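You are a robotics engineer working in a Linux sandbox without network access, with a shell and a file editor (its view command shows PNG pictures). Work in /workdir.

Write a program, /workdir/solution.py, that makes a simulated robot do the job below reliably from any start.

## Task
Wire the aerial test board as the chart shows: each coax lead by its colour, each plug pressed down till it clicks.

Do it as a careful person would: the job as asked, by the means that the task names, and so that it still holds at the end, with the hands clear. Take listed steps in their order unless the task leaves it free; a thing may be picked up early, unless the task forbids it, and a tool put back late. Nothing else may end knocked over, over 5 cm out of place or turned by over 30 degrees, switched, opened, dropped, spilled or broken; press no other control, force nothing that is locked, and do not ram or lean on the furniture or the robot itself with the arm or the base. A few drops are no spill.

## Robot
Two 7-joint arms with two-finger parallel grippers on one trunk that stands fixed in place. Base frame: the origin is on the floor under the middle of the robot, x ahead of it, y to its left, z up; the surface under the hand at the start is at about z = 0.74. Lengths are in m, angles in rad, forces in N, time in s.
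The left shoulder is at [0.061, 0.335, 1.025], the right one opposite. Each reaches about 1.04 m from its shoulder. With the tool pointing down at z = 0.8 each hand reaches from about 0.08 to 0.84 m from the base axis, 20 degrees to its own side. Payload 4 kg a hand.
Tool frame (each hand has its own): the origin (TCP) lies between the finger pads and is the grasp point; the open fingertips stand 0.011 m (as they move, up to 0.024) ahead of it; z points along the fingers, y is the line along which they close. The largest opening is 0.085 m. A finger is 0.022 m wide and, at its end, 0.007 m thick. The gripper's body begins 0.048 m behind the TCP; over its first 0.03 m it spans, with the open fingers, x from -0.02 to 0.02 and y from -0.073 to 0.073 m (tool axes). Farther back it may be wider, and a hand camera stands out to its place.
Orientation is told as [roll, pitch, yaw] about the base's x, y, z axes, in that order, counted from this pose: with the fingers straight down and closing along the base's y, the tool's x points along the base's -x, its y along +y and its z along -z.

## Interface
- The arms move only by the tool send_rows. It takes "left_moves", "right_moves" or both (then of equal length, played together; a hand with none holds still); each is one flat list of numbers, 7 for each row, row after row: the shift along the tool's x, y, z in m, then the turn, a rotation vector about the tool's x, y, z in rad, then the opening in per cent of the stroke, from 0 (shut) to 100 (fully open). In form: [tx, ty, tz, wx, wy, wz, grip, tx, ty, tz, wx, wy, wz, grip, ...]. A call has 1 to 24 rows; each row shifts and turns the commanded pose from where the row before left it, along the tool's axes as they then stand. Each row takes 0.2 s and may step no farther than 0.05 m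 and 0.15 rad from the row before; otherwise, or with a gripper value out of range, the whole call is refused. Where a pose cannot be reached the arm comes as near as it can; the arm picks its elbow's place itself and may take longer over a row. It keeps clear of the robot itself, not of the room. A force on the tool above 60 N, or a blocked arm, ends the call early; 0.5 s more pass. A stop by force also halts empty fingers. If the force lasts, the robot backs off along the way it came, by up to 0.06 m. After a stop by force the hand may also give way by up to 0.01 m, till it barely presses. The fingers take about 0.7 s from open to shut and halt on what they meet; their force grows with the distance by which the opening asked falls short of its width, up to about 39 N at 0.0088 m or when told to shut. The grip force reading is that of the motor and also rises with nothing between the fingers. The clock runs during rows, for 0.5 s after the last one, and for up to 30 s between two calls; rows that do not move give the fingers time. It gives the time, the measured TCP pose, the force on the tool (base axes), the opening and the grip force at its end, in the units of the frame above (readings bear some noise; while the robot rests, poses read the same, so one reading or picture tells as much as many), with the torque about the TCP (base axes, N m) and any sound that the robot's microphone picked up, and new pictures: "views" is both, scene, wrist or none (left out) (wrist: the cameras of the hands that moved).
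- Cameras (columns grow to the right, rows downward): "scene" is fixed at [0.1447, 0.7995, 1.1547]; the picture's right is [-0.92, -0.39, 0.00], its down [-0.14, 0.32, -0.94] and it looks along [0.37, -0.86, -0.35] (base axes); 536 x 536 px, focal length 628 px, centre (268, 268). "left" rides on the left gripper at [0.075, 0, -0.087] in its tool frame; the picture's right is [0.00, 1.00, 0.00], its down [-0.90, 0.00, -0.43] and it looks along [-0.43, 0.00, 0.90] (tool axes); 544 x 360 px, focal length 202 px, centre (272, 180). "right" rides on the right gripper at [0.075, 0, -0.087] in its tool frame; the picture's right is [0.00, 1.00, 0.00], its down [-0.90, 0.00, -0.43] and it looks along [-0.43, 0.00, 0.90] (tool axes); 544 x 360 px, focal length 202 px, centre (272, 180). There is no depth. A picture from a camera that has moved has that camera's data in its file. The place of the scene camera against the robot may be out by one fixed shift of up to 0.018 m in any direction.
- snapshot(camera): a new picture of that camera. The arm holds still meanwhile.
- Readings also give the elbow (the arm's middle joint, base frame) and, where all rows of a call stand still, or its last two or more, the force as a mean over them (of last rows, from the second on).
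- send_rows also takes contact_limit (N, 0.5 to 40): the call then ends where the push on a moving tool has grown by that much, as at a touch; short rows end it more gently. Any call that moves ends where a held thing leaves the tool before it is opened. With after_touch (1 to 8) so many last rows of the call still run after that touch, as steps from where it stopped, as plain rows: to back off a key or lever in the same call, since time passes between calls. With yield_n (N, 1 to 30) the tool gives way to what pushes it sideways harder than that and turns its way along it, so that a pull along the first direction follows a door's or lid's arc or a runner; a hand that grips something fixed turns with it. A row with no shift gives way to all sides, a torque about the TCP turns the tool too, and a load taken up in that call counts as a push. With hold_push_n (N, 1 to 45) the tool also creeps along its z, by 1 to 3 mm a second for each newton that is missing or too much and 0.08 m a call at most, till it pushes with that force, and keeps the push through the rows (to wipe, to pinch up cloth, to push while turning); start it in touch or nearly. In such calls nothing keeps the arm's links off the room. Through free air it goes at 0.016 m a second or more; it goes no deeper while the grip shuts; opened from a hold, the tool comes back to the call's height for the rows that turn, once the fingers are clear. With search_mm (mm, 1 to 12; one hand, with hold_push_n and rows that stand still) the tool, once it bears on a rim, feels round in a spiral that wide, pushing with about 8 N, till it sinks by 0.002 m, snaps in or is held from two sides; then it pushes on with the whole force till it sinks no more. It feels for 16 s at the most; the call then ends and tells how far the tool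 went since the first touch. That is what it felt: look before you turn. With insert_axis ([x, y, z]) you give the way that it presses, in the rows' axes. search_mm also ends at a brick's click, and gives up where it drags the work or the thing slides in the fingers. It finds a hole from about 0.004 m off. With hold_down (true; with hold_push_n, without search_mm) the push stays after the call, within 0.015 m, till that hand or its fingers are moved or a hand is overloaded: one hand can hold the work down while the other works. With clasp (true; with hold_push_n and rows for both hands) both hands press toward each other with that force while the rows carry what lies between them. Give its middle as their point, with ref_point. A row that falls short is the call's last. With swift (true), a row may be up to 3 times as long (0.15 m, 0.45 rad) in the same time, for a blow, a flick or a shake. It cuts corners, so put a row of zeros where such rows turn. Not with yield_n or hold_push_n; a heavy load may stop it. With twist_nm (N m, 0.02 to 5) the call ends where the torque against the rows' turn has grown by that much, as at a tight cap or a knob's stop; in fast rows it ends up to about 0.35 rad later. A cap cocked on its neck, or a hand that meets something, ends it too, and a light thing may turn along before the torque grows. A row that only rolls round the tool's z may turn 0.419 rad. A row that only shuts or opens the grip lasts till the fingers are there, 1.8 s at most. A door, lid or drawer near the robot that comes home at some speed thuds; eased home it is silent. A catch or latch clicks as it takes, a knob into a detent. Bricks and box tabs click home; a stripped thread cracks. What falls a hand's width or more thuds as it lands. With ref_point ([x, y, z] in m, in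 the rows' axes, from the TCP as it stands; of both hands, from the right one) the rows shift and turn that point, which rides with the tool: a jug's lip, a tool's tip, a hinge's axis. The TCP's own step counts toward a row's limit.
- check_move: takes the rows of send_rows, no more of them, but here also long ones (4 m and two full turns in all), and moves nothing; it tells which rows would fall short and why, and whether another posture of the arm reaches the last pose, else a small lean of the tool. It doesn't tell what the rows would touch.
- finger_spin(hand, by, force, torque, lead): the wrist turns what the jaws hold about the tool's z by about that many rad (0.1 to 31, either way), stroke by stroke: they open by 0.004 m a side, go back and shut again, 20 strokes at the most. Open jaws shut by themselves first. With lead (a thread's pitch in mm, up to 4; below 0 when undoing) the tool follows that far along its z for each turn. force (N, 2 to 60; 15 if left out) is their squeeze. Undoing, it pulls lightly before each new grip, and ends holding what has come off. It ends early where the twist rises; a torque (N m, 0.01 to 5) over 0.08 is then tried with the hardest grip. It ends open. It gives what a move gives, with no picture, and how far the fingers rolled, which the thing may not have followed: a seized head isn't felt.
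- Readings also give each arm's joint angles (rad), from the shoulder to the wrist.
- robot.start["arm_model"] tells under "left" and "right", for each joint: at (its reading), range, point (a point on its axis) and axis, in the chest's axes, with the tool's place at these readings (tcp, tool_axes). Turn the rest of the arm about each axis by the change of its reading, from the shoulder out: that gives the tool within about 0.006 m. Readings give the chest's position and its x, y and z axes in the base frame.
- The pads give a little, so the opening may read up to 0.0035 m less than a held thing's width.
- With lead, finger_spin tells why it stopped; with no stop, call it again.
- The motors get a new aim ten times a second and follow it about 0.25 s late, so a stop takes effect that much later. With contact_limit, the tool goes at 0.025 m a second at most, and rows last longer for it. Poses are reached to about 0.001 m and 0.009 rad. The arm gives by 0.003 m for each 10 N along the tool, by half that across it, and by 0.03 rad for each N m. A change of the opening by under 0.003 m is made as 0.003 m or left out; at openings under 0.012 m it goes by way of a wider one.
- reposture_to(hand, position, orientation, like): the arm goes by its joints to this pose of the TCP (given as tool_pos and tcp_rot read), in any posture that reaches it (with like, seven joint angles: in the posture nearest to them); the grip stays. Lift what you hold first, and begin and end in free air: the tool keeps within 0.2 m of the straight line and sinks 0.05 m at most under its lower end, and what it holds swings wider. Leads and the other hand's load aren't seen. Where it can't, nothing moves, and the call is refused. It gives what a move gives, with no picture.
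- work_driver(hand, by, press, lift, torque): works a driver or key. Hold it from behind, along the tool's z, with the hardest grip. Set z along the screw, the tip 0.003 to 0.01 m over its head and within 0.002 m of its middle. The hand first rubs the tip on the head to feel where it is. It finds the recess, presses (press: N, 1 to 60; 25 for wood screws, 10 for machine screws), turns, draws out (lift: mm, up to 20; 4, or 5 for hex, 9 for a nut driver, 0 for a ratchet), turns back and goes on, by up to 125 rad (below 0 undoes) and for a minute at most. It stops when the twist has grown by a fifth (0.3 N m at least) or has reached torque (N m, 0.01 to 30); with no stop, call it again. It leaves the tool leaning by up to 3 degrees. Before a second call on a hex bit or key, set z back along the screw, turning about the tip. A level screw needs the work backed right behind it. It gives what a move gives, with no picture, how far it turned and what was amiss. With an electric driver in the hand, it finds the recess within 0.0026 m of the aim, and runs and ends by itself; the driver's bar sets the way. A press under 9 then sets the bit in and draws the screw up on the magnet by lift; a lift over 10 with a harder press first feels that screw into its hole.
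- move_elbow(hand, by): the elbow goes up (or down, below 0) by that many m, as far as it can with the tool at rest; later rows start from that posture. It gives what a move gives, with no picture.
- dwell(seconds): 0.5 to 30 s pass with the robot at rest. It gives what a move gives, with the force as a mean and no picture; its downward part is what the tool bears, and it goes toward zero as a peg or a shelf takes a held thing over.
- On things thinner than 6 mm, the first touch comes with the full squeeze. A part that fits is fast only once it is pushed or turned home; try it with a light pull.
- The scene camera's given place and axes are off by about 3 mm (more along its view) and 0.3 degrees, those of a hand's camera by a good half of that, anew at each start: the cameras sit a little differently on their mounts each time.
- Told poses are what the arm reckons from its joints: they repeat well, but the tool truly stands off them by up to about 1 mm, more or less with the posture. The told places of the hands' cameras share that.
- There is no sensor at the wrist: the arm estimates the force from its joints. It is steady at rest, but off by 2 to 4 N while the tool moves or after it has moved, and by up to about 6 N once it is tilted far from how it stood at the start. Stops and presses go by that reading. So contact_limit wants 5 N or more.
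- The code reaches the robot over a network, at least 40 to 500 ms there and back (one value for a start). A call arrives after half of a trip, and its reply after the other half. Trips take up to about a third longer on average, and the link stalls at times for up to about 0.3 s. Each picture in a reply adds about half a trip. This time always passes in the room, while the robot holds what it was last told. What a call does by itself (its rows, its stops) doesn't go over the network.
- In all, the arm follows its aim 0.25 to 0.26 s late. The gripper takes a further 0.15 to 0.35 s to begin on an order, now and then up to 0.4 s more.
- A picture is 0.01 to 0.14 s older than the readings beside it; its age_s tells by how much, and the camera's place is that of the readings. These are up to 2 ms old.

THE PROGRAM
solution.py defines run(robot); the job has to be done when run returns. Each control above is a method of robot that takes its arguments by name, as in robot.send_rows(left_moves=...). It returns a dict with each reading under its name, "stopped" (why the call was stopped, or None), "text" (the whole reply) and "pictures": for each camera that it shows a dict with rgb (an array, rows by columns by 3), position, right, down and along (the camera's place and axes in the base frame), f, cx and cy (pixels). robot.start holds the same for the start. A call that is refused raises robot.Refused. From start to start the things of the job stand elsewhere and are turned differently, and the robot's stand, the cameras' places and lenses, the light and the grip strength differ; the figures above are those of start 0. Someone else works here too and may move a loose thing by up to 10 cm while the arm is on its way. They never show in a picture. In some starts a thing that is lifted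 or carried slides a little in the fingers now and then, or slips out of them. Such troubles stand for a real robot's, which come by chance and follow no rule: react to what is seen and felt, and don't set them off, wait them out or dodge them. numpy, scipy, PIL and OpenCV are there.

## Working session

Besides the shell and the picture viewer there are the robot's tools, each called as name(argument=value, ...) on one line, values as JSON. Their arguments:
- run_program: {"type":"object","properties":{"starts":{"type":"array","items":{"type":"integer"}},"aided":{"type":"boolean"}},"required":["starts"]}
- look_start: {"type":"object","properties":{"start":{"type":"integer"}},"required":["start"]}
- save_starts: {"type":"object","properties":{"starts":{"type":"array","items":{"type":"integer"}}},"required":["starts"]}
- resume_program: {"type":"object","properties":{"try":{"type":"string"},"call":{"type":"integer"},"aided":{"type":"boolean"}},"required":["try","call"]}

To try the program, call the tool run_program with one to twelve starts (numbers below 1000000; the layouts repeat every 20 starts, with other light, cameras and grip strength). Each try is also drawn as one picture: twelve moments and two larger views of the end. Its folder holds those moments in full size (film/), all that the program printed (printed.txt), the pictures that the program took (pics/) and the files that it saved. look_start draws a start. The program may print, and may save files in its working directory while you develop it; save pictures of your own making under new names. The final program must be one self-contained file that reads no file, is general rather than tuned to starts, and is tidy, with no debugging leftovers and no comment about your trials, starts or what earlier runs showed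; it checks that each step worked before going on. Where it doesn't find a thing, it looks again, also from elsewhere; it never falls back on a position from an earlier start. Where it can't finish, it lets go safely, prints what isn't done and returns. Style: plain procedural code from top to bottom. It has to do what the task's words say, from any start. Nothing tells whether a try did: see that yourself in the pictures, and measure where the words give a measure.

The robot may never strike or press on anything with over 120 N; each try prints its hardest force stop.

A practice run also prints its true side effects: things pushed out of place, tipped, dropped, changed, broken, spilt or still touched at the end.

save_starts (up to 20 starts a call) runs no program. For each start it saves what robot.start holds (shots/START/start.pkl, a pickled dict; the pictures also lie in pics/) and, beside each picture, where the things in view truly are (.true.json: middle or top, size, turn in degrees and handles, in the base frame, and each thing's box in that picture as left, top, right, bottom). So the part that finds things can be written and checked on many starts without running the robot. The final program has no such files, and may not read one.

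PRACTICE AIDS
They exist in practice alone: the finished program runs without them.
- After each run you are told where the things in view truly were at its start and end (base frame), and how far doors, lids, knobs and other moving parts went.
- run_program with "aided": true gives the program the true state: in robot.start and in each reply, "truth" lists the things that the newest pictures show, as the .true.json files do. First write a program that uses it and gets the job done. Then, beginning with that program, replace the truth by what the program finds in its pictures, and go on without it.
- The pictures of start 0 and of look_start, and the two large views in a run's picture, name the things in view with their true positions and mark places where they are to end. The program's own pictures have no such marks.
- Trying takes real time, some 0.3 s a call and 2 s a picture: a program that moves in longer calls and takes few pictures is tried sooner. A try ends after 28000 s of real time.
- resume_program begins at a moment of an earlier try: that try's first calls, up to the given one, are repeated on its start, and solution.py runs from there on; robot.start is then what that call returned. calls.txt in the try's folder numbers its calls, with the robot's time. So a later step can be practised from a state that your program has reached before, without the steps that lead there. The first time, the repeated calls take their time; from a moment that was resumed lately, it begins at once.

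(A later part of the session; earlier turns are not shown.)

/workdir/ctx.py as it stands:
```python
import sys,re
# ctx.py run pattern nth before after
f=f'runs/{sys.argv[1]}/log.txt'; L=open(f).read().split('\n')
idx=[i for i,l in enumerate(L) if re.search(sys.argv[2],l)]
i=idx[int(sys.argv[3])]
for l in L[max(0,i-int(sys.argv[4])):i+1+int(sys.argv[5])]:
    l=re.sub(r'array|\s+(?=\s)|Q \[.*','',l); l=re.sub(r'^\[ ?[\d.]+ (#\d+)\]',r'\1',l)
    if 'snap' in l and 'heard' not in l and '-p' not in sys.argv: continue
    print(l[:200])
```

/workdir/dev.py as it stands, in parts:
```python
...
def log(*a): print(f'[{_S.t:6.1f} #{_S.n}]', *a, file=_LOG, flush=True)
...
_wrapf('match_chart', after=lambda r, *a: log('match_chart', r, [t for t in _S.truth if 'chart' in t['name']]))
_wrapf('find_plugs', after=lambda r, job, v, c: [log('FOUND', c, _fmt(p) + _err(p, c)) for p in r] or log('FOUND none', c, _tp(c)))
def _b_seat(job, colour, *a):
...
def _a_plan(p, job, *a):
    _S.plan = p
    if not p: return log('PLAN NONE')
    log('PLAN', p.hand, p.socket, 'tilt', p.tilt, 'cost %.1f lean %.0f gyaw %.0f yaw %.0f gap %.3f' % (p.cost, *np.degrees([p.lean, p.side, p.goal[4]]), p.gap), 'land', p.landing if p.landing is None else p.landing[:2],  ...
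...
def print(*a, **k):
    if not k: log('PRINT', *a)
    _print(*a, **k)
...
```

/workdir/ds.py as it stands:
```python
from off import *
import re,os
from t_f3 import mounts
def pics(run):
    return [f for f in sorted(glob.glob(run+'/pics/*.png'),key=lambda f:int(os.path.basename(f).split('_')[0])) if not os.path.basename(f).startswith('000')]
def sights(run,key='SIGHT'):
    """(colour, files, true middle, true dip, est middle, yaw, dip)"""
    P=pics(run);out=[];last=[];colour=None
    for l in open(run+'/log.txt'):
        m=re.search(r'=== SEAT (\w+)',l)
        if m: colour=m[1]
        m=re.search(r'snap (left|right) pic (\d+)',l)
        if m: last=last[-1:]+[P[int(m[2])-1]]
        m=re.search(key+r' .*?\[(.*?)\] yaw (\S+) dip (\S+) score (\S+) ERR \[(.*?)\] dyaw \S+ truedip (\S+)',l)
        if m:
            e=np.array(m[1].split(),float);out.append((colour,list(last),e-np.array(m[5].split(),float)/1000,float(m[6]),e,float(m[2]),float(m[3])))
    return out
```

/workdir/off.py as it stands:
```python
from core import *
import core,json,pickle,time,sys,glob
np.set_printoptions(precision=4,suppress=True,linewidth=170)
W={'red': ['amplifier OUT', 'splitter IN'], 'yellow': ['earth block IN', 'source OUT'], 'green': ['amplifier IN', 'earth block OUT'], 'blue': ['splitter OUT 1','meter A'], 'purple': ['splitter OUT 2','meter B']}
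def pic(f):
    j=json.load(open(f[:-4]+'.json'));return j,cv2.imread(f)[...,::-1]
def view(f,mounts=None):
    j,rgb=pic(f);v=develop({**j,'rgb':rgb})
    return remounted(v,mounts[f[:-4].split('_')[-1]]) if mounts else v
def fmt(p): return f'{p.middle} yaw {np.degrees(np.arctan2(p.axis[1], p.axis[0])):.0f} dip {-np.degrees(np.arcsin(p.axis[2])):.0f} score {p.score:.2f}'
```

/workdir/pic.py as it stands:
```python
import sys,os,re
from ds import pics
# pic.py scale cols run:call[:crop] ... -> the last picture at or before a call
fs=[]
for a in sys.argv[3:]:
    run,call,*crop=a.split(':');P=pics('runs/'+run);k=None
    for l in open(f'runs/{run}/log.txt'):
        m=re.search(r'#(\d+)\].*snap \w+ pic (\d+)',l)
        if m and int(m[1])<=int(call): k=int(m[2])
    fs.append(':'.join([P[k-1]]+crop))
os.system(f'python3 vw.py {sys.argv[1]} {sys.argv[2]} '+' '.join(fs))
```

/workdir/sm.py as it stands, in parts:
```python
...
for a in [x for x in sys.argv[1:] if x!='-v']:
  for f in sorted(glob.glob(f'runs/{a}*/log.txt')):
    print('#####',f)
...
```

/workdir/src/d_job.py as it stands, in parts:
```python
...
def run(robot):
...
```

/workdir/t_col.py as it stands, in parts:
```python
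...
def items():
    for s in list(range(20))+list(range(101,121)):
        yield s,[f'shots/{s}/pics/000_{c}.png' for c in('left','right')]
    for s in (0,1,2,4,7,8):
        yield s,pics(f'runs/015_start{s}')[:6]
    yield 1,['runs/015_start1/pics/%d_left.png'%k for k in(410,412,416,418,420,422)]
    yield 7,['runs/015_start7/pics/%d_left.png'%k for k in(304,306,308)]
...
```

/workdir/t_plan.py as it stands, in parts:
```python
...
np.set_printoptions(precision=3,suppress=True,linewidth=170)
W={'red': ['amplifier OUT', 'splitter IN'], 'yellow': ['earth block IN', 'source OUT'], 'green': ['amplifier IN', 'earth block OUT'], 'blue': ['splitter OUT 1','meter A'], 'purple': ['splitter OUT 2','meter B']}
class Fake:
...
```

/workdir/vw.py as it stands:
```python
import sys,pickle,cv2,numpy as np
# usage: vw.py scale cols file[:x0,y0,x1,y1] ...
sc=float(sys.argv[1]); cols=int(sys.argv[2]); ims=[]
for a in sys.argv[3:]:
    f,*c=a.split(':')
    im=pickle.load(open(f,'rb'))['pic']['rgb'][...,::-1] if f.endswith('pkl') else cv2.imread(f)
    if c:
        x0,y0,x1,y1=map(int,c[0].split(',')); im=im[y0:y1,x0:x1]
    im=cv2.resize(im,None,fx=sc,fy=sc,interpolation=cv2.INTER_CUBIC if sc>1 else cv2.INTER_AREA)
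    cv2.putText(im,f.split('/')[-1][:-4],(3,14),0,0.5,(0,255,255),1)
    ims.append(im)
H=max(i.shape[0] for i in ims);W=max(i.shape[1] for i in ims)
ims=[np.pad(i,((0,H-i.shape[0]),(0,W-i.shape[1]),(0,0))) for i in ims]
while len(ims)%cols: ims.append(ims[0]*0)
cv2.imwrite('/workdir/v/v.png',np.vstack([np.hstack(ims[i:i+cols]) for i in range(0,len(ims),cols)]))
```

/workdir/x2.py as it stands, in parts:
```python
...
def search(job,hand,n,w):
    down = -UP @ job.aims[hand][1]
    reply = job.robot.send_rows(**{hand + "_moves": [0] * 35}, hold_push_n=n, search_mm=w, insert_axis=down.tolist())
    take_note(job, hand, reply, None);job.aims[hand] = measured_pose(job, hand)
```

run_program(starts=[0,1,2,4,6,8], aided=true)

```text
start 0: the program ran to its end; ended at 725 s after 323 calls; force stops 0; side effects: none; picture: runs/017_start0/film.png
truly, at the start (base frame, m): yellow coax lead middle [0.466, 0.191, 0.743]; yellow coax plug middle [0.365, 0.203, 0.747], turned -84.0 degrees; yellow coax plug middle [0.369, 0.16, 0.747], turned -84.0 degrees; green coax lead middle [0.573, 0.23, 0.743]; green coax plug middle [0.478, 0.194, 0.747], turned -57.0 degrees; green coax plug middle [0.502, 0.157, 0.747], turned -57.0 degrees; red coax lead middle [0.609, 0.338, 0.743]; red coax plug middle [0.527, 0.399, 0.747], turned -114.0 degrees; red coax plug middle [0.51, 0.358, 0.747], turned -114.0 degrees; blue coax lead middle [0.525, -0.473, 0.743]; blue coax plug middle [0.427, -0.446, 0.747], turned -93.0 degrees; blue coax plug middle [0.425, -0.49, 0.747], turned -93.0 degrees; purple coax lead middle [0.454, -0.272, 0.75]; purple coax plug middle [0.354, -0.245, 0.747], turned -65.0 degrees; purple coax plug middle [0.372, -0.285, 0.747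], turned -65.0 degrees; wiring chart middle [0.78, -0.071, 0.873], turned -91.0 degrees
truly, at the end (base frame, m): yellow coax lead middle [0.466, 0.191, 0.743]; yellow coax plug middle [0.365, 0.203, 0.747], turned -84.0 degrees; yellow coax plug middle [0.369, 0.16, 0.747], turned -84.0 degrees; green coax lead middle [0.573, 0.23, 0.743]; green coax plug middle [0.478, 0.194, 0.747], turned -57.0 degrees; green coax plug middle [0.502, 0.157, 0.747], turned -57.0 degrees; red coax lead middle [0.609, 0.338, 0.743]; red coax plug middle [0.527, 0.399, 0.747], turned -114.0 degrees; red coax plug middle [0.51, 0.358, 0.747], turned -114.0 degrees; blue coax lead middle [0.539, -0.2, 0.826]; blue coax plug middle [0.576, -0.305, 0.749], turned -153.0 degrees; blue coax plug middle [0.47, -0.188, 0.794], turned 158.0 degrees; purple coax lead middle [0.548, -0.147, 0.813]; purple coax plug middle [0.47, -0.233, 0.795], turned -102.0 degrees; purple coax plug middle [0.657, -0.122, 0.768], turned 98.0 degrees; wiring chart middle [0.78, -0.071, 0.873], turned -91.0 degrees
purple lead: the plug did not click

start 1: the program ran to its end; ended at 1037 s after 540 calls; force stops 0; side effects: none; picture: runs/017_start1/film.png
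truly, at the start (base frame, m): yellow coax lead middle [0.454, 0.316, 0.743]; yellow coax plug middle [0.354, 0.335, 0.747], turned -89.0 degrees; yellow coax plug middle [0.355, 0.292, 0.747], turned -89.0 degrees; green coax lead middle [0.516, 0.19, 0.743]; green coax plug middle [0.44, 0.253, 0.747], turned -124.0 degrees; green coax plug middle [0.415, 0.217, 0.747], turned -124.0 degrees; red coax lead middle [0.479, 0.444, 0.743]; red coax plug middle [0.377, 0.444, 0.747], turned -77.0 degrees; red coax plug middle [0.386, 0.401, 0.747], turned -77.0 degrees; blue coax lead middle [0.387, -0.272, 0.743]; blue coax plug middle [0.289, -0.243, 0.747], turned -95.0 degrees; blue coax plug middle [0.286, -0.286, 0.747], turned -95.0 degrees; purple coax lead middle [0.516, -0.265, 0.743]; purple coax plug middle [0.415, -0.28, 0.747], turned -68.0 degrees; purple coax plug middle [0.432, -0.32, 0.747], turned -70.0 degrees; wiring chart middle [0.736, -0.088, 0.873], turned -94.0 degrees
truly, at the end (base frame, m): yellow coax lead middle [0.428, -0.073, 0.769]; yellow coax plug middle [0.467, 0.048, 0.76], turned -156.0 degrees; yellow coax plug middle [0.318, -0.068, 0.748], turned -75.0 degrees; green coax lead middle [0.515, 0.193, 0.743]; green coax plug middle [0.428, 0.234, 0.747], turned -106.0 degrees; green coax plug middle [0.415, 0.215, 0.748], turned -121.0 degrees; red coax lead middle [0.402, -0.043, 0.824]; red coax plug middle [0.42, -0.093, 0.794], turned -124.0 degrees; red coax plug middle [0.42, 0.067, 0.798], turned -74.0 degrees; blue coax lead middle [0.518, -0.094, 0.835]; blue coax plug middle [0.42, -0.139, 0.794], turned -121.0 degrees; blue coax plug middle [0.549, -0.043, 0.813], turned 148.0 degrees; purple coax lead middle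 [0.467, -0.074, 0.807]; purple coax plug middle [0.564, -0.033, 0.799], turned -141.0 degrees; purple coax plug middle [0.421, -0.184, 0.795], turned 160.0 degrees; wiring chart middle [0.736, -0.088, 0.873], turned -94.0 degrees
yellow lead: the plug did not click
red lead: the plug did not click
red lead: the plug did not click
green lead: the plug was not gripped cleanly

start 2: the program ran to its end; ended at 1382 s after 613 calls; force stops 0; side effects: none; picture: runs/017_start2/film.png
truly, at the start (base frame, m): yellow coax lead middle [0.408, 0.193, 0.743]; yellow coax plug middle [0.308, 0.212, 0.747], turned -88.0 degrees; yellow coax plug middle [0.309, 0.168, 0.747], turned -88.0 degrees; green coax lead middle [0.609, 0.228, 0.743]; green coax plug middle [0.523, 0.264, 0.747], turned -91.0 degrees; green coax plug middle [0.523, 0.22, 0.747], turned -91.0 degrees; red coax lead middle [0.453, 0.438, 0.743]; red coax plug middle [0.351, 0.444, 0.747], turned -80.0 degrees; red coax plug middle [0.359, 0.4, 0.747], turned -80.0 degrees; blue coax lead middle [0.511, -0.38, 0.743]; blue coax plug middle [0.409, -0.385, 0.747], turned -74.0 degrees; blue coax plug middle [0.421, -0.428, 0.747], turned -74.0 degrees; purple coax lead middle [0.445, -0.296, 0.743]; purple coax plug middle [0.355, -0.251, 0.747], turned -104.0 degrees; purple coax plug middle [0.344, -0.293, 0.747], turned -104.0 degrees; wiring chart middle [0.765, 0.059, 0.873], turned -84.0 degrees
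truly, at the end (base frame, m): yellow coax lead middle [0.609, 0.231, 0.76]; yellow coax plug middle [0.623, 0.309, 0.749], turned -124.0 degrees; yellow coax plug middle [0.652, 0.127, 0.748], turned 26.0 degrees; green coax lead middle [0.603, 0.292, 0.75]; green coax plug middle [0.565, 0.202, 0.75], turned 147.0 degrees; green coax plug middle [0.555, 0.219, 0.748], turned 149.0 degrees; red coax lead middle [0.408, -0.043, 0.82]; red coax plug middle [0.42, -0.093, 0.794], turned -130.0 degrees; red coax plug middle [0.421, 0.067, 0.799], turned -76.0 degrees; blue coax lead middle [0.504, -0.054, 0.835]; blue coax plug middle [0.421, -0.137, 0.795], turned -133.0 degrees; blue coax plug middle [0.55, -0.043, 0.812], turned -127.0 degrees; purple coax lead middle [0.488, -0.163, 0.848]; purple coax plug middle [0.42, -0.184, 0.794], turned -47.0 degrees; purple coax plug middle [0.55, -0.093, 0.812], turned 42.0 degrees; wiring chart middle [0.776, 0.057, 0.873], turned -87.0 degrees
yellow lead: the plug did not click

start 4: the program ran to its end; ended at 465 s after 194 calls; force stops 0; side effects: none; picture: runs/017_start4/film.png
truly, at the start (base frame, m): yellow coax lead middle [0.531, 0.175, 0.743]; yellow coax plug middle [0.443, 0.226, 0.747], turned -108.0 degrees; yellow coax plug middle [0.43, 0.185, 0.747], turned -108.0 degrees; green coax lead middle [0.385, 0.144, 0.743]; green coax plug middle [0.282, 0.131, 0.747], turned -62.0 degrees; green coax plug middle [0.302, 0.092, 0.747], turned -62.0 degrees; red coax lead middle [0.353, 0.309, 0.743]; red coax plug middle [0.251, 0.317, 0.747], turned -82.0 degrees; red coax plug middle [0.257, 0.273, 0.747], turned -82.0 degrees; blue coax lead middle [0.545, -0.465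, 0.745]; blue coax plug middle [0.451, -0.494, 0.747], turned -61.0 degrees; blue coax plug middle [0.458, -0.52, 0.747], turned -68.0 degrees; purple coax lead middle [0.545, -0.405, 0.745]; purple coax plug middle [0.445, -0.371, 0.747], turned -99.0 degrees; purple coax plug middle [0.448, -0.413, 0.747], turned -101.0 degrees; wiring chart middle [0.748, -0.142, 0.873], turned -96.0 degrees
truly, at the end (base frame, m): yellow coax lead middle [0.531, 0.175, 0.743]; yellow coax plug middle [0.443, 0.226, 0.747], turned -108.0 degrees; yellow coax plug middle [0.43, 0.185, 0.747], turned -108.0 degrees; green coax lead middle [0.385, 0.144, 0.743]; green coax plug middle [0.282, 0.131, 0.747], turned -62.0 degrees; green coax plug middle [0.302, 0.092, 0.747], turned -62.0 degrees; red coax lead middle [0.353, 0.309, 0.743]; red coax plug middle [0.251, 0.317, 0.747], turned -82.0 degrees; red coax plug middle [0.257, 0.273, 0.747], turned -82.0 degrees; blue coax lead middle [0.344, -0.321, 0.797]; blue coax plug middle [0.447, -0.393, 0.749], turned 63.0 degrees; blue coax plug middle [0.37, -0.239, 0.794], turned 152.0 degrees; purple coax lead middle [0.379, -0.251, 0.783]; purple coax plug middle [0.371, -0.33, 0.756], turned -62.0 degrees; purple coax plug middle [0.351, -0.327, 0.755], turned -26.0 degrees; wiring chart middle [0.748, -0.142, 0.873], turned -96.0 degrees
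checking the sockets: the right arm does not reach

start 6: the program ran to its end; ended at 949 s after 460 calls; force stops 0; side effects: none; picture: runs/017_start6/film.png
truly, at the start (base frame, m): yellow coax lead middle [0.352, 0.382, 0.75]; yellow coax plug middle [0.263, 0.35, 0.747], turned -70.0 degrees; yellow coax plug middle [0.278, 0.309, 0.747], turned -70.0 degrees; green coax lead middle [0.446, 0.291, 0.743]; green coax plug middle [0.373, 0.357, 0.747], turned -127.0 degrees; green coax plug middle [0.346, 0.322, 0.747], turned -127.0 degrees; red coax lead middle [0.36, 0.401, 0.743]; blue coax lead middle [0.483, -0.317, 0.743]; blue coax plug middle [0.386, -0.289, 0.747], turned -93.0 degrees; blue coax plug middle [0.38, -0.332, 0.747], turned -94.0 degrees; purple coax lead middle [0.568, -0.228, 0.743]; purple coax plug middle [0.475, -0.184, 0.747], turned -104.0 degrees; purple coax plug middle [0.468, -0.225, 0.747], turned -104.0 degrees; wiring chart middle [0.685, 0.183, 0.873], turned -82.0 degrees
truly, at the end (base frame, m): yellow coax lead middle [0.415, 0.17, 0.874]; yellow coax plug middle [0.37, 0.11, 0.79], turned -41.0 degrees; yellow coax plug middle [0.5, 0.195, 0.812], turned -46.0 degrees; green coax lead middle [0.377, 0.123, 0.868]; green coax plug middle [0.37, 0.214, 0.798], turned 136.0 degrees; green coax plug middle [0.37, 0.064, 0.79], turned -51.0 degrees; red coax lead middle [0.386, 0.084, 0.884]; red coax plug middle [0.37, 0.168, 0.798], turned 135.0 degrees; red coax plug middle [0.37, 0.007, 0.794], turned -49.0 degrees; blue coax lead middle [0.452, 0.051, 0.836]; blue coax plug middle [0.371, -0.037, 0.795], turned -118.0 degrees; blue coax plug middle [0.5, 0.059, 0.813], turned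 -122.0 degrees; purple coax lead middle [0.454, -0.004, 0.835]; purple coax plug middle [0.371, -0.084, 0.794], turned -141.0 degrees; purple coax plug middle [0.5, 0.008, 0.812], turned -125.0 degrees
yellow lead: the plug did not click
checking the sockets: the left arm does not reach
checking the sockets: the left arm does not reach

start 8: the program ran to its end; ended at 1134 s after 514 calls; force stops 0; side effects: rig yellow lead is still touched; picture: runs/017_start8/film.png
truly, at the start (base frame, m): yellow coax lead middle [0.467, 0.393, 0.743]; yellow coax plug middle [0.366, 0.386, 0.747], turned -74.0 degrees; yellow coax plug middle [0.378, 0.344, 0.747], turned -74.0 degrees; green coax lead middle [0.348, 0.231, 0.743]; green coax plug middle [0.246, 0.237, 0.747], turned -80.0 degrees; green coax plug middle [0.253, 0.194, 0.747], turned -80.0 degrees; red coax lead middle [0.518, 0.466, 0.743]; red coax plug middle [0.423, 0.503, 0.747], turned -98.0 degrees; red coax plug middle [0.416, 0.459, 0.747], turned -98.0 degrees; blue coax lead middle [0.351, -0.277, 0.743]; blue coax plug middle [0.254, -0.247, 0.747], turned -95.0 degrees; blue coax plug middle [0.25, -0.291, 0.747], turned -95.0 degrees; purple coax lead middle [0.444, -0.289, 0.744]; purple coax plug middle [0.355, -0.241, 0.747], turned -104.0 degrees; purple coax plug middle [0.342, -0.285, 0.748], turned -106.0 degrees; wiring chart middle [0.743, 0.142, 0.873], turned -92.0 degrees
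truly, at the end (base frame, m): yellow coax lead middle [0.229, 0.194, 0.901]; yellow coax plug middle [0.208, 0.134, 0.938], turned 52.0 degrees; yellow coax plug middle [0.189, 0.192, 0.75], turned 18.0 degrees; green coax lead middle [0.306, 0.145, 0.812]; green coax plug middle [0.37, 0.164, 0.798], turned 137.0 degrees; green coax plug middle [0.35, 0.234, 0.751], turned 157.0 degrees; red coax lead middle [0.332, 0.012, 0.861]; red coax plug middle [0.369, 0.117, 0.799], turned 130.0 degrees; red coax plug middle [0.369, -0.044, 0.795], turned -35.0 degrees; blue coax lead middle [0.449, -0.008, 0.835]; blue coax plug middle [0.37, -0.089, 0.794], turned -116.0 degrees; blue coax plug middle [0.499, 0.006, 0.813], turned -141.0 degrees; purple coax lead middle [0.47, -0.012, 0.813]; purple coax plug middle [0.5, -0.04, 0.816], turned 101.0 degrees; purple coax plug middle [0.439, -0.126, 0.76], turned -142.0 degrees
green lead: the plug was not gripped cleanly
```

```bash
cd /workdir && cat > pp.py <<'E'
import sys,re,glob,numpy as np
# per-plug summary: pp.py run... ; one line per advance_lead
SH={'amplifier ':'amp','earth block ':'ear','splitter ':'spl','source ':'src','meter ':'met'}
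def arr(s): return np.array(s.split(),float)
W=lambda a:(a+180)%360-180
ONLYBAD='-b' in sys.argv
for a in [x for x in sys.argv[1:] if x[0]!='-']:
  for f in sorted(glob.glob(f'runs/{a}*/log.txt')):
    print('##',f.split('/')[1]);txt=open(f).read();prev=None
    for blk in re.split(r'(?=\[ *[\d.]+ #\d+\] === SEAT)',txt)[1:]:
        m=re.match(r'\[ *[\d.]+ #(\d+)\] === SEAT (\w+)',blk);out=[f'#{m[1]} {m[2][:3]}'];c=m[2];bad=False
        n=len(re.findall(r'FOUND',blk));first=True
        for l in blk.split('\n'):
            if (m:=re.search(r'FOUND none',l)): out.append('-')
            elif (m:=re.search(r'FOUND \w+ \[(.*?)\] yaw (\S+) dip (\S+)',l)):
                if prev and prev[0]==c and first:
                    d=arr(m[1])[:2]-prev[1];out.append('[r%.2f b%+.0f t%+.0f d%s]'%(np.hypot(*d),W(np.degrees(np.arctan2(d[1],d[0]))-prev[2]),W(float(m[2])-prev[2]),m[3]));first=False
            elif 'PLAN NONE' in l: out.append('NONE');bad=True
            elif (m:=re.search(r'PLAN (\w)\w+ (.*?) tilt (\S+) cost (\S+) lean (\S+) gyaw (\S+) yaw (\S+) gap \S+ land (None|\[.*?\]).*bend (\S+) top ?(?:\[(.*?)\])?',l)):
                s=m[2]
                for k,v in SH.items(): s=s.replace(k,v)
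                o=f'{m[1].upper()} {s.replace(" ","")} c{m[4]} {m[5]}/{m[6]}>{m[7]}';prev=None
                if m[8]!='None' and m[10]:
                    d=arr(m[8][1:-1])-arr(m[10]);b=np.degrees(np.arctan2(d[1],d[0]));o+=' land%.0f nat%+.0f'%(b,W(float(m[7])+float(m[9])-b));prev=(c,arr(m[10]),b)
                out.append(o)
            elif 'AGAIN' in l: out.append('AGAIN');bad=True
            elif (m:=re.search(r'SLIDE (\S+)',l)):
                if abs(float(m[1]))>3: out.append('s'+m[1])
            elif 'FEEL_' in l: out.append('F')
            elif 'ROCK_' in l: out.append('R')
            elif (m:=re.search(r'PRESSED off \[(.*?)\]',l)): out.append('OK%.0f'%arr(m[1])[2])
            elif (m:=re.search(r'PRINT (?:\w+ lead: )?(?:the )?(.*)',l)): out.append('!'+m[1][:32]);bad=True
            elif 'CHECKED' in l: out.append(l[l.index('CHECKED'):][:60])
            elif 'REFUSED' in l: out.append('REF');bad=True
            elif (m:=re.search(r'#(\d+)\].*(pop|thud|Error|left the tool|above 60|blocked)',l)): out.append(m[2]+'#'+m[1]);bad=True
        if bad or not ONLYBAD: print(' '.join(out))
E
python3 pp.py 017
```

```text
## 017_start0
#22 pur R metB c2.2 38/24>-15 land-90 nat-15 OK-2
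#52 pur [r0.13 b+7 t-18 d19] NONE AGAIN R splOUT2 c2.0 45/-60>-60 land-102 nat-3 pop#64 OK-0
#80 pur [r0.10 b+26 t+3 d21] R metB c2.9 31/81>105 F R s-5.0 F R s-4.0 F R !plug did not click
#139 pur R metB c3.3 31/70>90 F OK-1
#169 blu R splOUT1 c2.4 38/-4>-45 land-108 nat-27 OK-2
#203 blu [r0.14 b+6 t-42 d34] R metA c2.4 45/30>-60 pop#222 F F F OK-2 pop#246 CHECKED 2 {}
#260 blu - - - AGAIN R splOUT1 c3.8 45/-30>-90 land-60 nat+30 pop#288 OK-1
#318 blu [r0.16 b+12 t-3 d-0] NONE
## 017_start1
#21 pur R splOUT2 c4.2 45/19>-105 land-48 nat+33 OK-2
#52 pur [r0.15 b-6 t+43 d16] L metB c1.8 45/175>-120 OK-1
#85 blu R splOUT1 c3.1 38/-5>-30 land-90 nat-30 OK-2
#119 blu [r0.17 b+2 t-18 d44] R metA c3.3 45/72>-60 F OK-1 pop#152 CHECKED 3 {}
#167 yel - - - - - L srcOUT c2.1 45/1>15 land90 nat+15 s4.5 F R s3.5 F R s-3.5 R !plug did not click
#259 yel [r0.24 b-6 t+97 d-0] L srcOUT c3.3 38/21>30 land90 nat+30 OK1
#289 yel [r0.10 b-23 t+38 d38] L earIN c6.6 38/-50>45 OK-1
#322 red L ampOUT c2.7 45/13>15 land108 nat-3 OK-2
#357 red [r0.18 b-33 t+9 d23] L splIN c6.5 38/-61>0 pop#380 F R R s-3.5 R !plug did not click CHECKED 5 {}
#423 red L splIN c5.7 38/-29>0 pop#447 R R R !plug did not click CHECKED 4 {}
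#489 red L splIN c5.9 45/-24>0 OK-1
#522 gre L ampIN c8.9 31/-34>-75 land36 nat-21 !plug was not gripped cleanly
## 017_start2
#21 pur R splOUT2 c1.9 45/-14>-105 land-36 nat+21 F OK-8
#54 pur [r0.12 b-11 t+51 d18] R metB c2.1 38/-165>135 REF REF REF REF REF REF REF REF REF REF REF REF REF F OK-7
#95 blu R splOUT1 c2.5 38/15>-45 land-108 nat-27 OK-1
#130 blu [r0.15 b+8 t-42 d20] R metA c2.4 38/30>-60 s8.5 OK-1
#159 yel - - - - L srcOUT c0.9 38/2>30 land120 nat+0 OK-0
#220 yel [r0.17 b-31 t+12 d31] L earIN c6.2 45/-48>15 OK-1
#251 red L ampOUT c2.0 45/10>15 land102 nat+3 OK-1
#284 red [r0.13 b-22 t+28 d14] L splIN c6.6 38/-50>0 pop#303 OK-1 CHECKED 6 {'meter B': np.float64(0.009999999999999997)}
#327 gre L ampIN c5.0 31/-1>-135 land108 nat+27 OK-1
#363 gre [r0.09 b+33 t-16 d35] L earOUT c3.3 38/-87>0 F OK-3 CHECKED 8 {'meter B': np.float64(0.006499999999999994)}
#413 pur AGAIN R splOUT2 c4.6 45/135>75 land-36 nat+21 pop#422 s4.5 OK5
#437 pur [r0.12 b-7 t-67 d7] R metB c1.7 31/77>120 F OK0
#467 yel - - - - AGAIN L srcOUT c7.0 45/0>-45 land72 nat-12 pop#500 pop#502 OK-2 CHECKED 7 {'source OUT': np.float64(0.0074999999999999945), 
#532 yel AGAIN L srcOUT c4.5 45/-60>-15 land78 nat+27 pop#541 s8.5 F s9.5 F R F R !plug did not click
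## 017_start4
#20 pur - R metB c2.4 38/-9>-30 land-102 nat-18 OK-5
#55 pur [r0.13 b+16 t-49 d32] NONE AGAIN R splOUT2 c2.6 45/-90>-90 land-90 nat-30 pop#67 F OK-9
#90 pur [r0.18 b+12 t-29 d17] R metB c1.8 45/61>135 F OK-8
#122 blu R splOUT1 c5.9 45/63>-105 land-48 nat+33 OK-8
#157 blu [r0.17 b+16 t+57 d8] NONE AGAIN R splOUT1 c3.6 45/-90>-105 land-60 nat+30 pop#171 pop#173 OK-8 !checking the sockets: the right  CHECKED 2 {}
#190 blu [r0.17 b-3 t+38 d-0] NONE
## 017_start6
#22 pur R splOUT2 c0.8 38/-14>-45 land-108 nat-27 F OK-1
#54 pur [r0.12 b+15 t-48 d28] R metB c2.3 45/24>-60 OK-0
#82 blu R splOUT1 c2.3 45/-4>-30 land-108 nat-12 OK-1
#118 blu [r0.13 b+14 t-42 d17] R metA c4.5 38/30>-60 F OK0
#149 yel - L srcOUT c1.5 45/20>30 land96 nat+24 F R s-6.5 F R s-7.0 F R !plug did not click
#212 yel [r0.26 b-7 t+109 d-0] L srcOUT c6.4 38/25>30 land96 nat+24 OK-1
#243 yel [r0.14 b+9 t+42 d26] L earIN c6.2 38/-42>45 OK-1
#272 red L ampOUT c5.3 45/-12>-135 land114 nat+21 OK-0
#305 red [r0.12 b+32 t-23 d16] R splIN c2.5 45/-89>-15 OK-0
#340 gre L ampIN c5.1 45/-33>-135 land108 nat+27 OK-0
#375 gre [r0.09 b+61 t-19 d15] R earOUT c3.6 45/-90>0 F OK-2 !checking the sockets: the left a CHECKED 10 {'splitter IN': np.float64(0.006999999999999994)}
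#433 red AGAIN R splIN c4.4 45/-15>0 pop#444 s7.5 OK7 !checking the sockets: the left a
## 017_start8
#22 pur R splOUT2 c5.3 45/-16>-105 land-42 nat+27 OK-1
#53 pur [r0.14 b-7 t+47 d18] L metB c1.6 45/-175>-135 OK-0
#85 blu R splOUT1 c2.4 45/-5>-30 land-108 nat-12 OK-2
#122 blu [r0.12 b+9 t-50 d47] L metA c7.2 45/22>-60 F R F OK-2 pop#165 CHECKED 3 {'meter B': np.float64(0.007999999999999995)}
#179 yel - L srcOUT c0.9 45/16>30 land108 nat+12 OK-1
#223 yel [r0.11 b-22 t+46 d24] L earIN c2.2 38/-26>45 OK-2
#251 red L splIN c4.2 45/-8>-15 land-102 nat-3 OK-0
#287 red [r0.15 b+26 t-24 d22] NONE AGAIN R splIN c5.1 45/-30>-30 land-108 nat+3 pop#303 OK-1
#319 red [r0.14 b+16 t-41 d26] NONE AGAIN L ampOUT c6.3 45/-15>-135 land108 nat+27 pop#337 OK0
#356 red - [r0.07 b-144 t-86 d22] R splIN c9.7 38/-160>-30 pop#391 pop#393 F OK-2 CHECKED 5 {'meter B': np.float64(0.009499999999999996)}
#421 gre L ampIN c3.7 38/10>-135 land108 nat+27 OK-1
#455 gre [r0.08 b+42 t-36 d14] NONE AGAIN L ampIN c3.8 45/-135>-135 land108 nat+27 pop#473 OK0
#489 gre [r0.09 b+28 t-37 d15] R earOUT c4.2 45/-109>0 !plug was not gripped cleanly
```

```bash
cd /workdir && python3 ctx.py 017_start1 "#152\]" 0 14 1 | cut -c1-150; echo; python3 ctx.py 017_start0 "#222\]" 0 5 3 | cut -c1-150;  echo; python3 ctx.py 017_start1 "#380\]" 0 5 3 | cut -c1-150; python3 pic.py 1 3 017_start1:147 017_start0:226 017_start1:383 017_start2:305 017_start8:162 017_start8:395
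```

```text
#144 shift blue [ 0.5493 -0.0433 0.8399] [-0.0005 0.7493]
#144 SLIDE -0.5
#144 OTHER [ 0.42 -0.139 0.794] rel [ 0.0373 -0.1597 -0.06 ] yaw -211.0 dip 89
#144 INHAND off [-1.4 0.2 -0.1] dip 89 want 90
#145 send r [0.5404, -0.0282, 0.8411] [ 0. -45. -60.] F [-2.1, -3.4, 3.8] gap 0.0147 
#146 send r [0.5404, -0.0284, 0.8355] [ 0. -45. -60.] F [-1.6, -1.7, 4.2] gap 0.0147 stopped in row 9 (right hand): the force on the tool changed by a
#146 FEEL_FOR_HOLE (3,)
#147 send r [0.5417, -0.0269, 0.8302] [ -0. -46. -60.] F [-0.2, -0.8, 2.1] gap 0.0147 the right tool went since the first touch: [0.0014, 0.0014, -0.0
#148 send r [0.5414, -0.0272, 0.8303] [ 0. -45. -60.] F [0.2, -2.7, 4.2] gap 0.0147 
#149 send r [0.5412, -0.0272, 0.825] [ 0. -46. -61.] F [-0.4, -0.7, 2.6] gap 0.0147 heard: snap | stopped in row 16 (right hand): the force on the too
#149 PRESSED off [ 0.9 -0.1 -1.1]
#150 send r [0.5416, -0.0285, 0.8251] [ -0. -45. -60.] F [0.0, -3.3, 4.5] gap 0.0318 
#151 send r [0.5272, -0.0082, 0.8551] [ -1. -45. -60.] F [0.6, -13.3, 1.2] gap 0.0315 
#152 send r [0.5116, 0.0254, 0.9443] [ -1. -45. -60.] F [1.1, 1.4, 0.9] gap 0.0315 heard: pop 
#153 send r [0.5118, 0.0251, 0.9445] [ -1. -45. -60.] F [1.1, 2.0, 0.8] gap 0.0847 

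#219 OTHER [ 0.47 -0.189 0.794] rel [ 0.0961 0.107 -0.0264] yaw -224.0 dip 89
#219 INHAND off [-0.1 0.9 0.4] dip 38 want 34
#220 repo r [0.5545, -0.2136, 0.8894] [ -0. -6. -20.] F [-1.2, 0.1, -2.3] gap 0.0147 
#221 repo r [0.5753, -0.1375, 0.8848] [ 0. -28. -43.] F [-3.4, -3.6, -4.4] gap 0.0147 
#222 repo r [0.592, -0.0802, 0.8856] [ 0. -45. -60.] F [0.1, -4.2, -1.9] gap 0.0147 heard: pop 
#223 send r [0.5923, -0.0778, 0.8562] [ 1. -45. -61.] F [-0.9, -1.2, 1.5] gap 0.0147 
#224 shift blue [ 0.6016 -0.0937 0.8423] [0.0005 0.8092]

#377 INHAND off [-1.4 -0.6 1.9] dip 18 want 19
#377 OTHER [0.42 0.068 0.798] rel [ 0.1288 -0.1224 -0.016 ] yaw -163.0 dip 89
#378 repo l [0.5078, 0.0498, 0.8897] [ -0. -0. -31.] F [0.2, -0.9, -1.5] gap 0.0147 
#379 repo l [0.4402, -0.0381, 0.8739] [ 0. -33. -11.] F [3.2, 2.3, -2.5] gap 0.0147 
#380 repo l [0.3983, -0.0962, 0.8668] [ -1. -52. 0.] F [1.2, -4.2, 1.9] gap 0.0147 heard: pop 
#381 send l [0.4002, -0.093, 0.8328] [ -0. -52. 0.] F [3.1, -0.9, 0.3] gap 0.0147 
#382 shift red [ 0.4195 -0.0931 0.8219] [0.002 0.7689]
```

View /workdir/v/v.png

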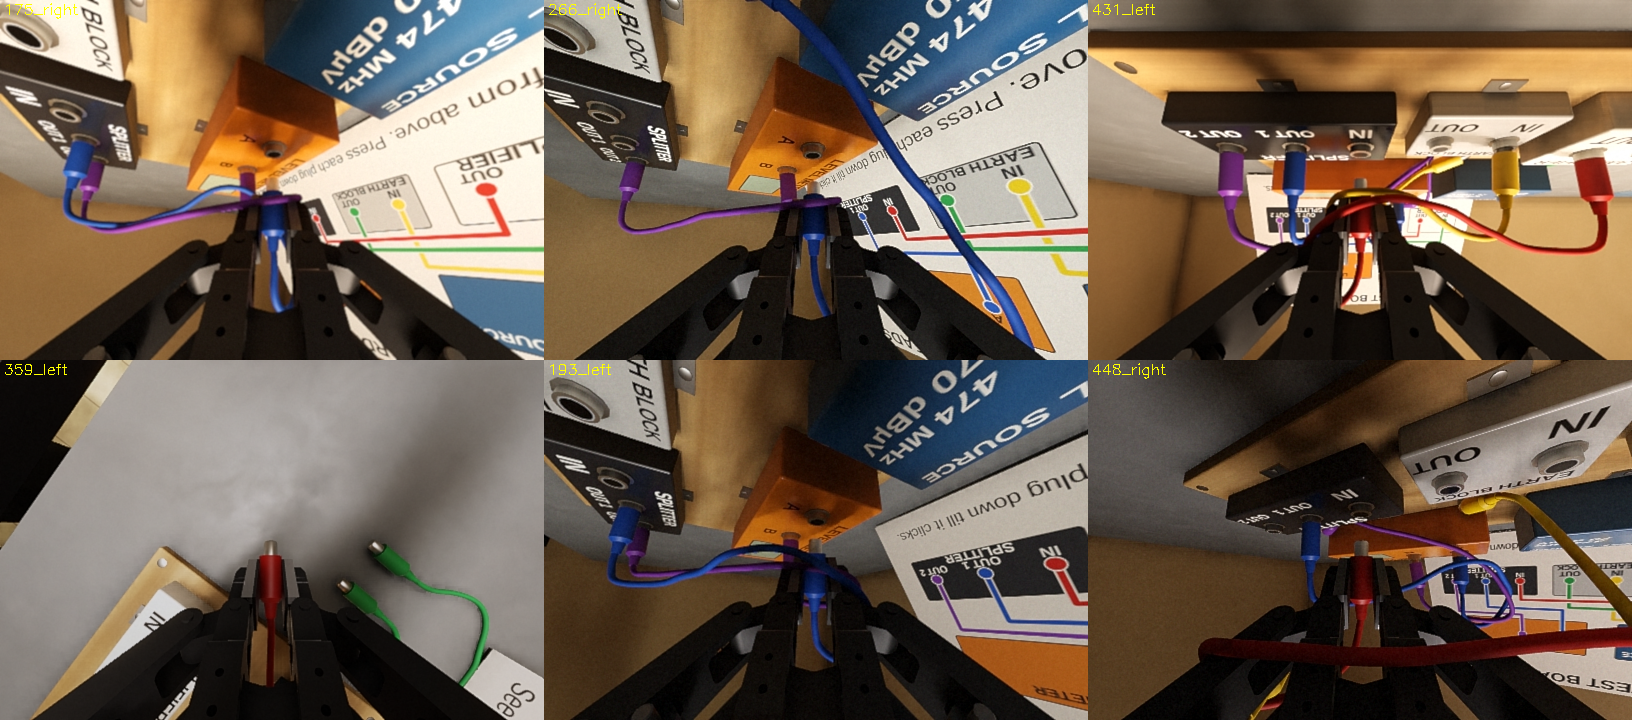

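```bash
cd /workdir && ls runs/017_start6/film | tail -4; python3 ctx.py 017_start6 "did not click" 0 52 0 | grep -A17 -m1 shift | cut -c1-230 | sed 's/stopped in row/STOP/; s/(left hand): the force on the tool changed by as much as was asked.*//'; python3 vw.py 1.3 2 $(ls runs/017_start6/film/* | tail -1) $(python3 -c "
from ds import *
print(pics('runs/017_start6')[-1])")
```

```text
08_572s.png
09_709s.png
10_829s.png
11_949s.png
#178 shift yellow [0.4991 0.1946 0.84 ] [0.0015 0.8306]
#178 SLIDE 1.5
#178 OTHER [0.49 0.316 0.761] rel [ 0.0708 0.11 -0.093 ] yaw -208.0 dip 51
#178 INHAND off [-0.7 -0.1 0.7] dip 84 want 90
#179 send l [0.4839, 0.1848, 0.8424] [ 0. -45. 30.] F [-0.2, 0.6, 2.5] gap 0.0153 
#180 send l [0.4839, 0.1852, 0.8358] [ 0. -45. 30.] F [0.1, 0.9, 2.5] gap 0.0148 STOP 10 
#180 FEEL_FOR_HOLE (3,)
#181 send l [0.4842, 0.1891, 0.8296] [ -1. -46. 27.] F [-1.9, -2.8, 7.8] gap 0.0148 the left tool went since the first touch: [0.0002, 0.004, -0.0061] 
#182 send l [0.485, 0.1875, 0.8297] [ -0. -46. 30.] F [0.9, -1.0, 11.1] gap 0.0148 
#183 send l [0.4867, 0.1878, 0.8215] [ -1. -48. 31.] F [0.3, 1.1, 0.5] gap 0.0148 STOP 16 
#183 ROCK_IN ()
#184 send l [0.4865, 0.1876, 0.8213] [ -1. -48. 31.] F [-1.5, 1.2, 9.0] gap 0.0148 
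#185 send l [0.4878, 0.188, 0.8384] [ 0. -47. 31.] F [-1.2, 0.4, 0.3] gap 0.0148 
#186 send l [0.4847, 0.1866, 0.8507] [ 0. -44. 30.] F [-0.6, 1.4, -0.1] gap 0.0148 
#187 shift yellow [0.5004 0.1956 0.8364] [-0.0065 0.8631]
#187 SLIDE -6.5
#187 OTHER [0.498 0.305 0.761] rel [ 0.0702 0.0963 -0.0897] yaw -219.0 dip 53
#187 INHAND off [-6.5 0.1 -5.7] dip 79 want 89
```

View /workdir/v/v.png

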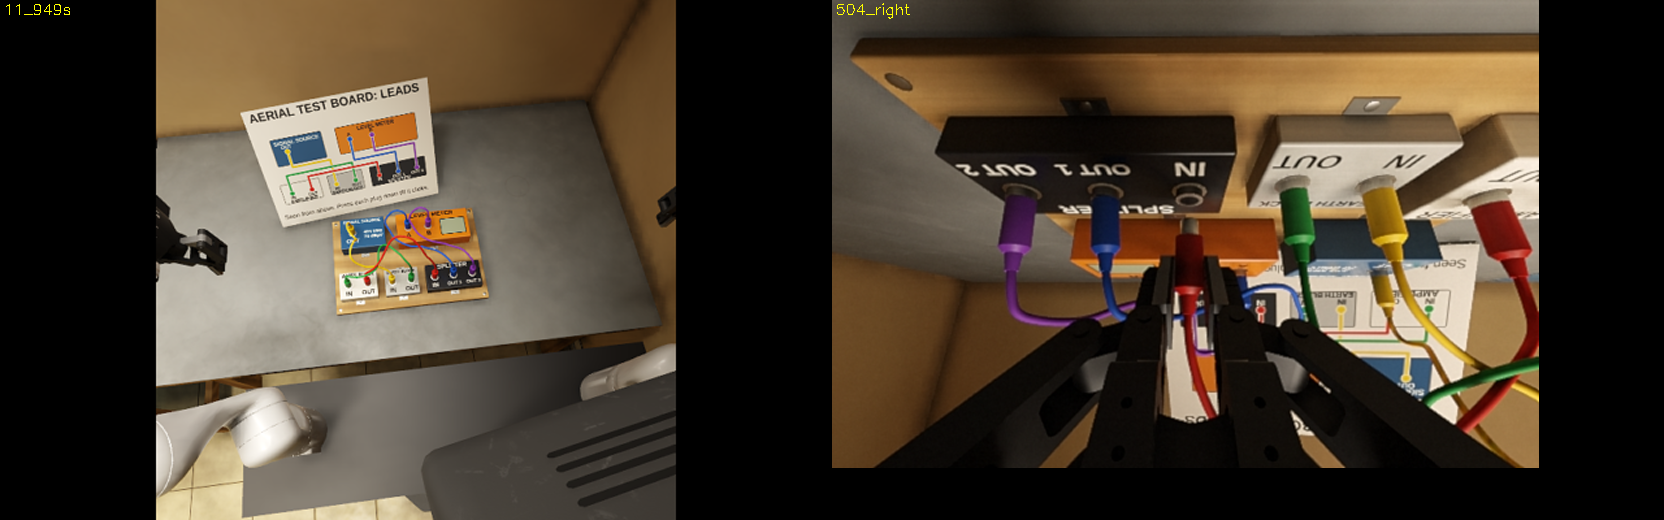

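```bash
cd /workdir && python3 - <<'E'
import re,glob
for f in sorted(glob.glob('runs/017*/log.txt')):
    out=[]
    for blk in re.split(r'=== SEAT ',open(f).read())[1:]:
        L=blk.split('\n');I=[i for i,l in enumerate(L) if 'INHAND' in l]
        if len(I)<2 or 'AGAIN' in blk: continue
        a,b=[re.search(r'dip (\S+) want (\S+)',L[i]) for i in I[:2]]
        g=[re.search(r'gap (\S+)',l)[1] for l in L[:I[1]] if ' gap ' in l and 'F [' in l][-1]
        out.append(f"{blk[0]}:{int(a[1])-int(a[2])}/{int(b[1])-int(b[2])}/{g[3:]}"+('F' if 'FEEL' in blk else '')+('R' if 'ROCK' in blk else '')+('!' if 'not click' in blk else ''))
    print(f[5:15],' '.join(out))
E
python3 ctx.py 017_start6 "#178\] SLIDE" 0 27 0 | cut -c1-130 | tail -17; python3 pic.py 2.5 4 017_start6:169:200,130,344,300 017_start6:178:200,130,344,300 017_start1:224:200,130,344,300 017_start0:106:200,130,344,300
```

```text
017_start0 p:0/-1/147 p:2/-1/147FR! p:5/-5/147F b:0/-1/147 b:4/-4/147F
017_start1 p:0/-2/15 p:3/-3/147 b:0/-1/147 b:2/-1/147F y:0/-4/15FR! y:0/-2/147 y:1/-1/147 r:-1/-1/147 r:-1/0/147FR! r:7/-7/147R! r:2/-1/147
017_start2 p:0/-1/149F p:2/-2/149F b:0/-1/149 b:2/-3/149 y:0/-1/149 y:4/-4/149 r:0/-1/149 r:1/-1/149 g:0/-1/149 g:4/-4/149F p:5/-5/149F
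017_start4 p:0/-1/148 p:2/-1/148F b:0/-1/148
017_start6 p:0/-3/153F p:2/-1/148 b:0/-1/148 b:1/-3/148F y:0/-6/153FR! y:4/-4/148 y:5/-5/148 r:0/-1/148 r:1/-1/148 g:0/-1/148 g:1/-1/148F
017_start8 p:2/-3/148 p:3/-3/148 b:0/-2/148 b:0/-1/148FR y:0/-3/152 y:5/-3/148 r:0/-1/148 r:-2/-2/148F g:0/-1/148
#164 SIGHT [0.2774 0.3085 0.7475] yaw -160 dip -0 score 0.91 ERR [-0.6 -0.5 0.5] dyaw 0 truedip 0
#165 send l [0.2905, 0.3131, 0.8354] [-0. 45. 20.] F [-0.7, -1.4, 2.2] gap 0.0321 
#166 send l [0.2903, 0.3133, 0.7857] [-0. 45. 20.] F [0.2, 0.0, 3.8] gap 0.0321 
#167 send l [0.2907, 0.3134, 0.7657] [-0. 45. 20.] F [0.3, -0.6, 4.6] gap 0.0321 
#168 send l [0.2905, 0.3134, 0.7657] [-0. 45. 20.] F [0.3, -0.6, 4.5] gap 0.0148 
#169 send l [0.2906, 0.3132, 0.8059] [-0. 45. 20.] F [-0.3, 0.8, 1.0] gap 0.0148 
#170 OTHER [0.262 0.351 0.748] rel [-0.014 0.0453 -0.0579] yaw -161.0 dip 0
#170 INHAND off [-0.3 0.4 -0.8] dip 0 want -0
#171 repo l [0.2839, 0.3108, 0.9724] [-0. 21. 20.] F [0.3, -0.4, -0.1] gap 0.0148 
#172 repo l [0.2773, 0.3084, 1.1101] [ 0. -0. 20.] F [-0.5, -1.0, -0.3] gap 0.0153 
#173 repo l [0.4187, 0.3547, 1.0844] [-0. 0. 30.] F [-1.4, 1.0, 0.6] gap 0.0153 
#174 repo l [0.4424, 0.3437, 0.9622] [ 0. -9. 30.] F [0.7, 0.4, 2.6] gap 0.0153 
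#175 repo l [0.4795, 0.2997, 0.8888] [ 0. -27. 30.] F [-1.3, 2.7, -0.2] gap 0.0153 
#176 repo l [0.4841, 0.1854, 0.8858] [ 0. -45. 30.] F [0.5, 3.1, -0.1] gap 0.0153 
#177 send l [0.4832, 0.1854, 0.854] [ 0. -45. 30.] F [0.7, 1.8, 0.3] gap 0.0153 
#178 shift yellow [0.4991 0.1946 0.84 ] [0.0015 0.8306]
#178 SLIDE 1.5
```

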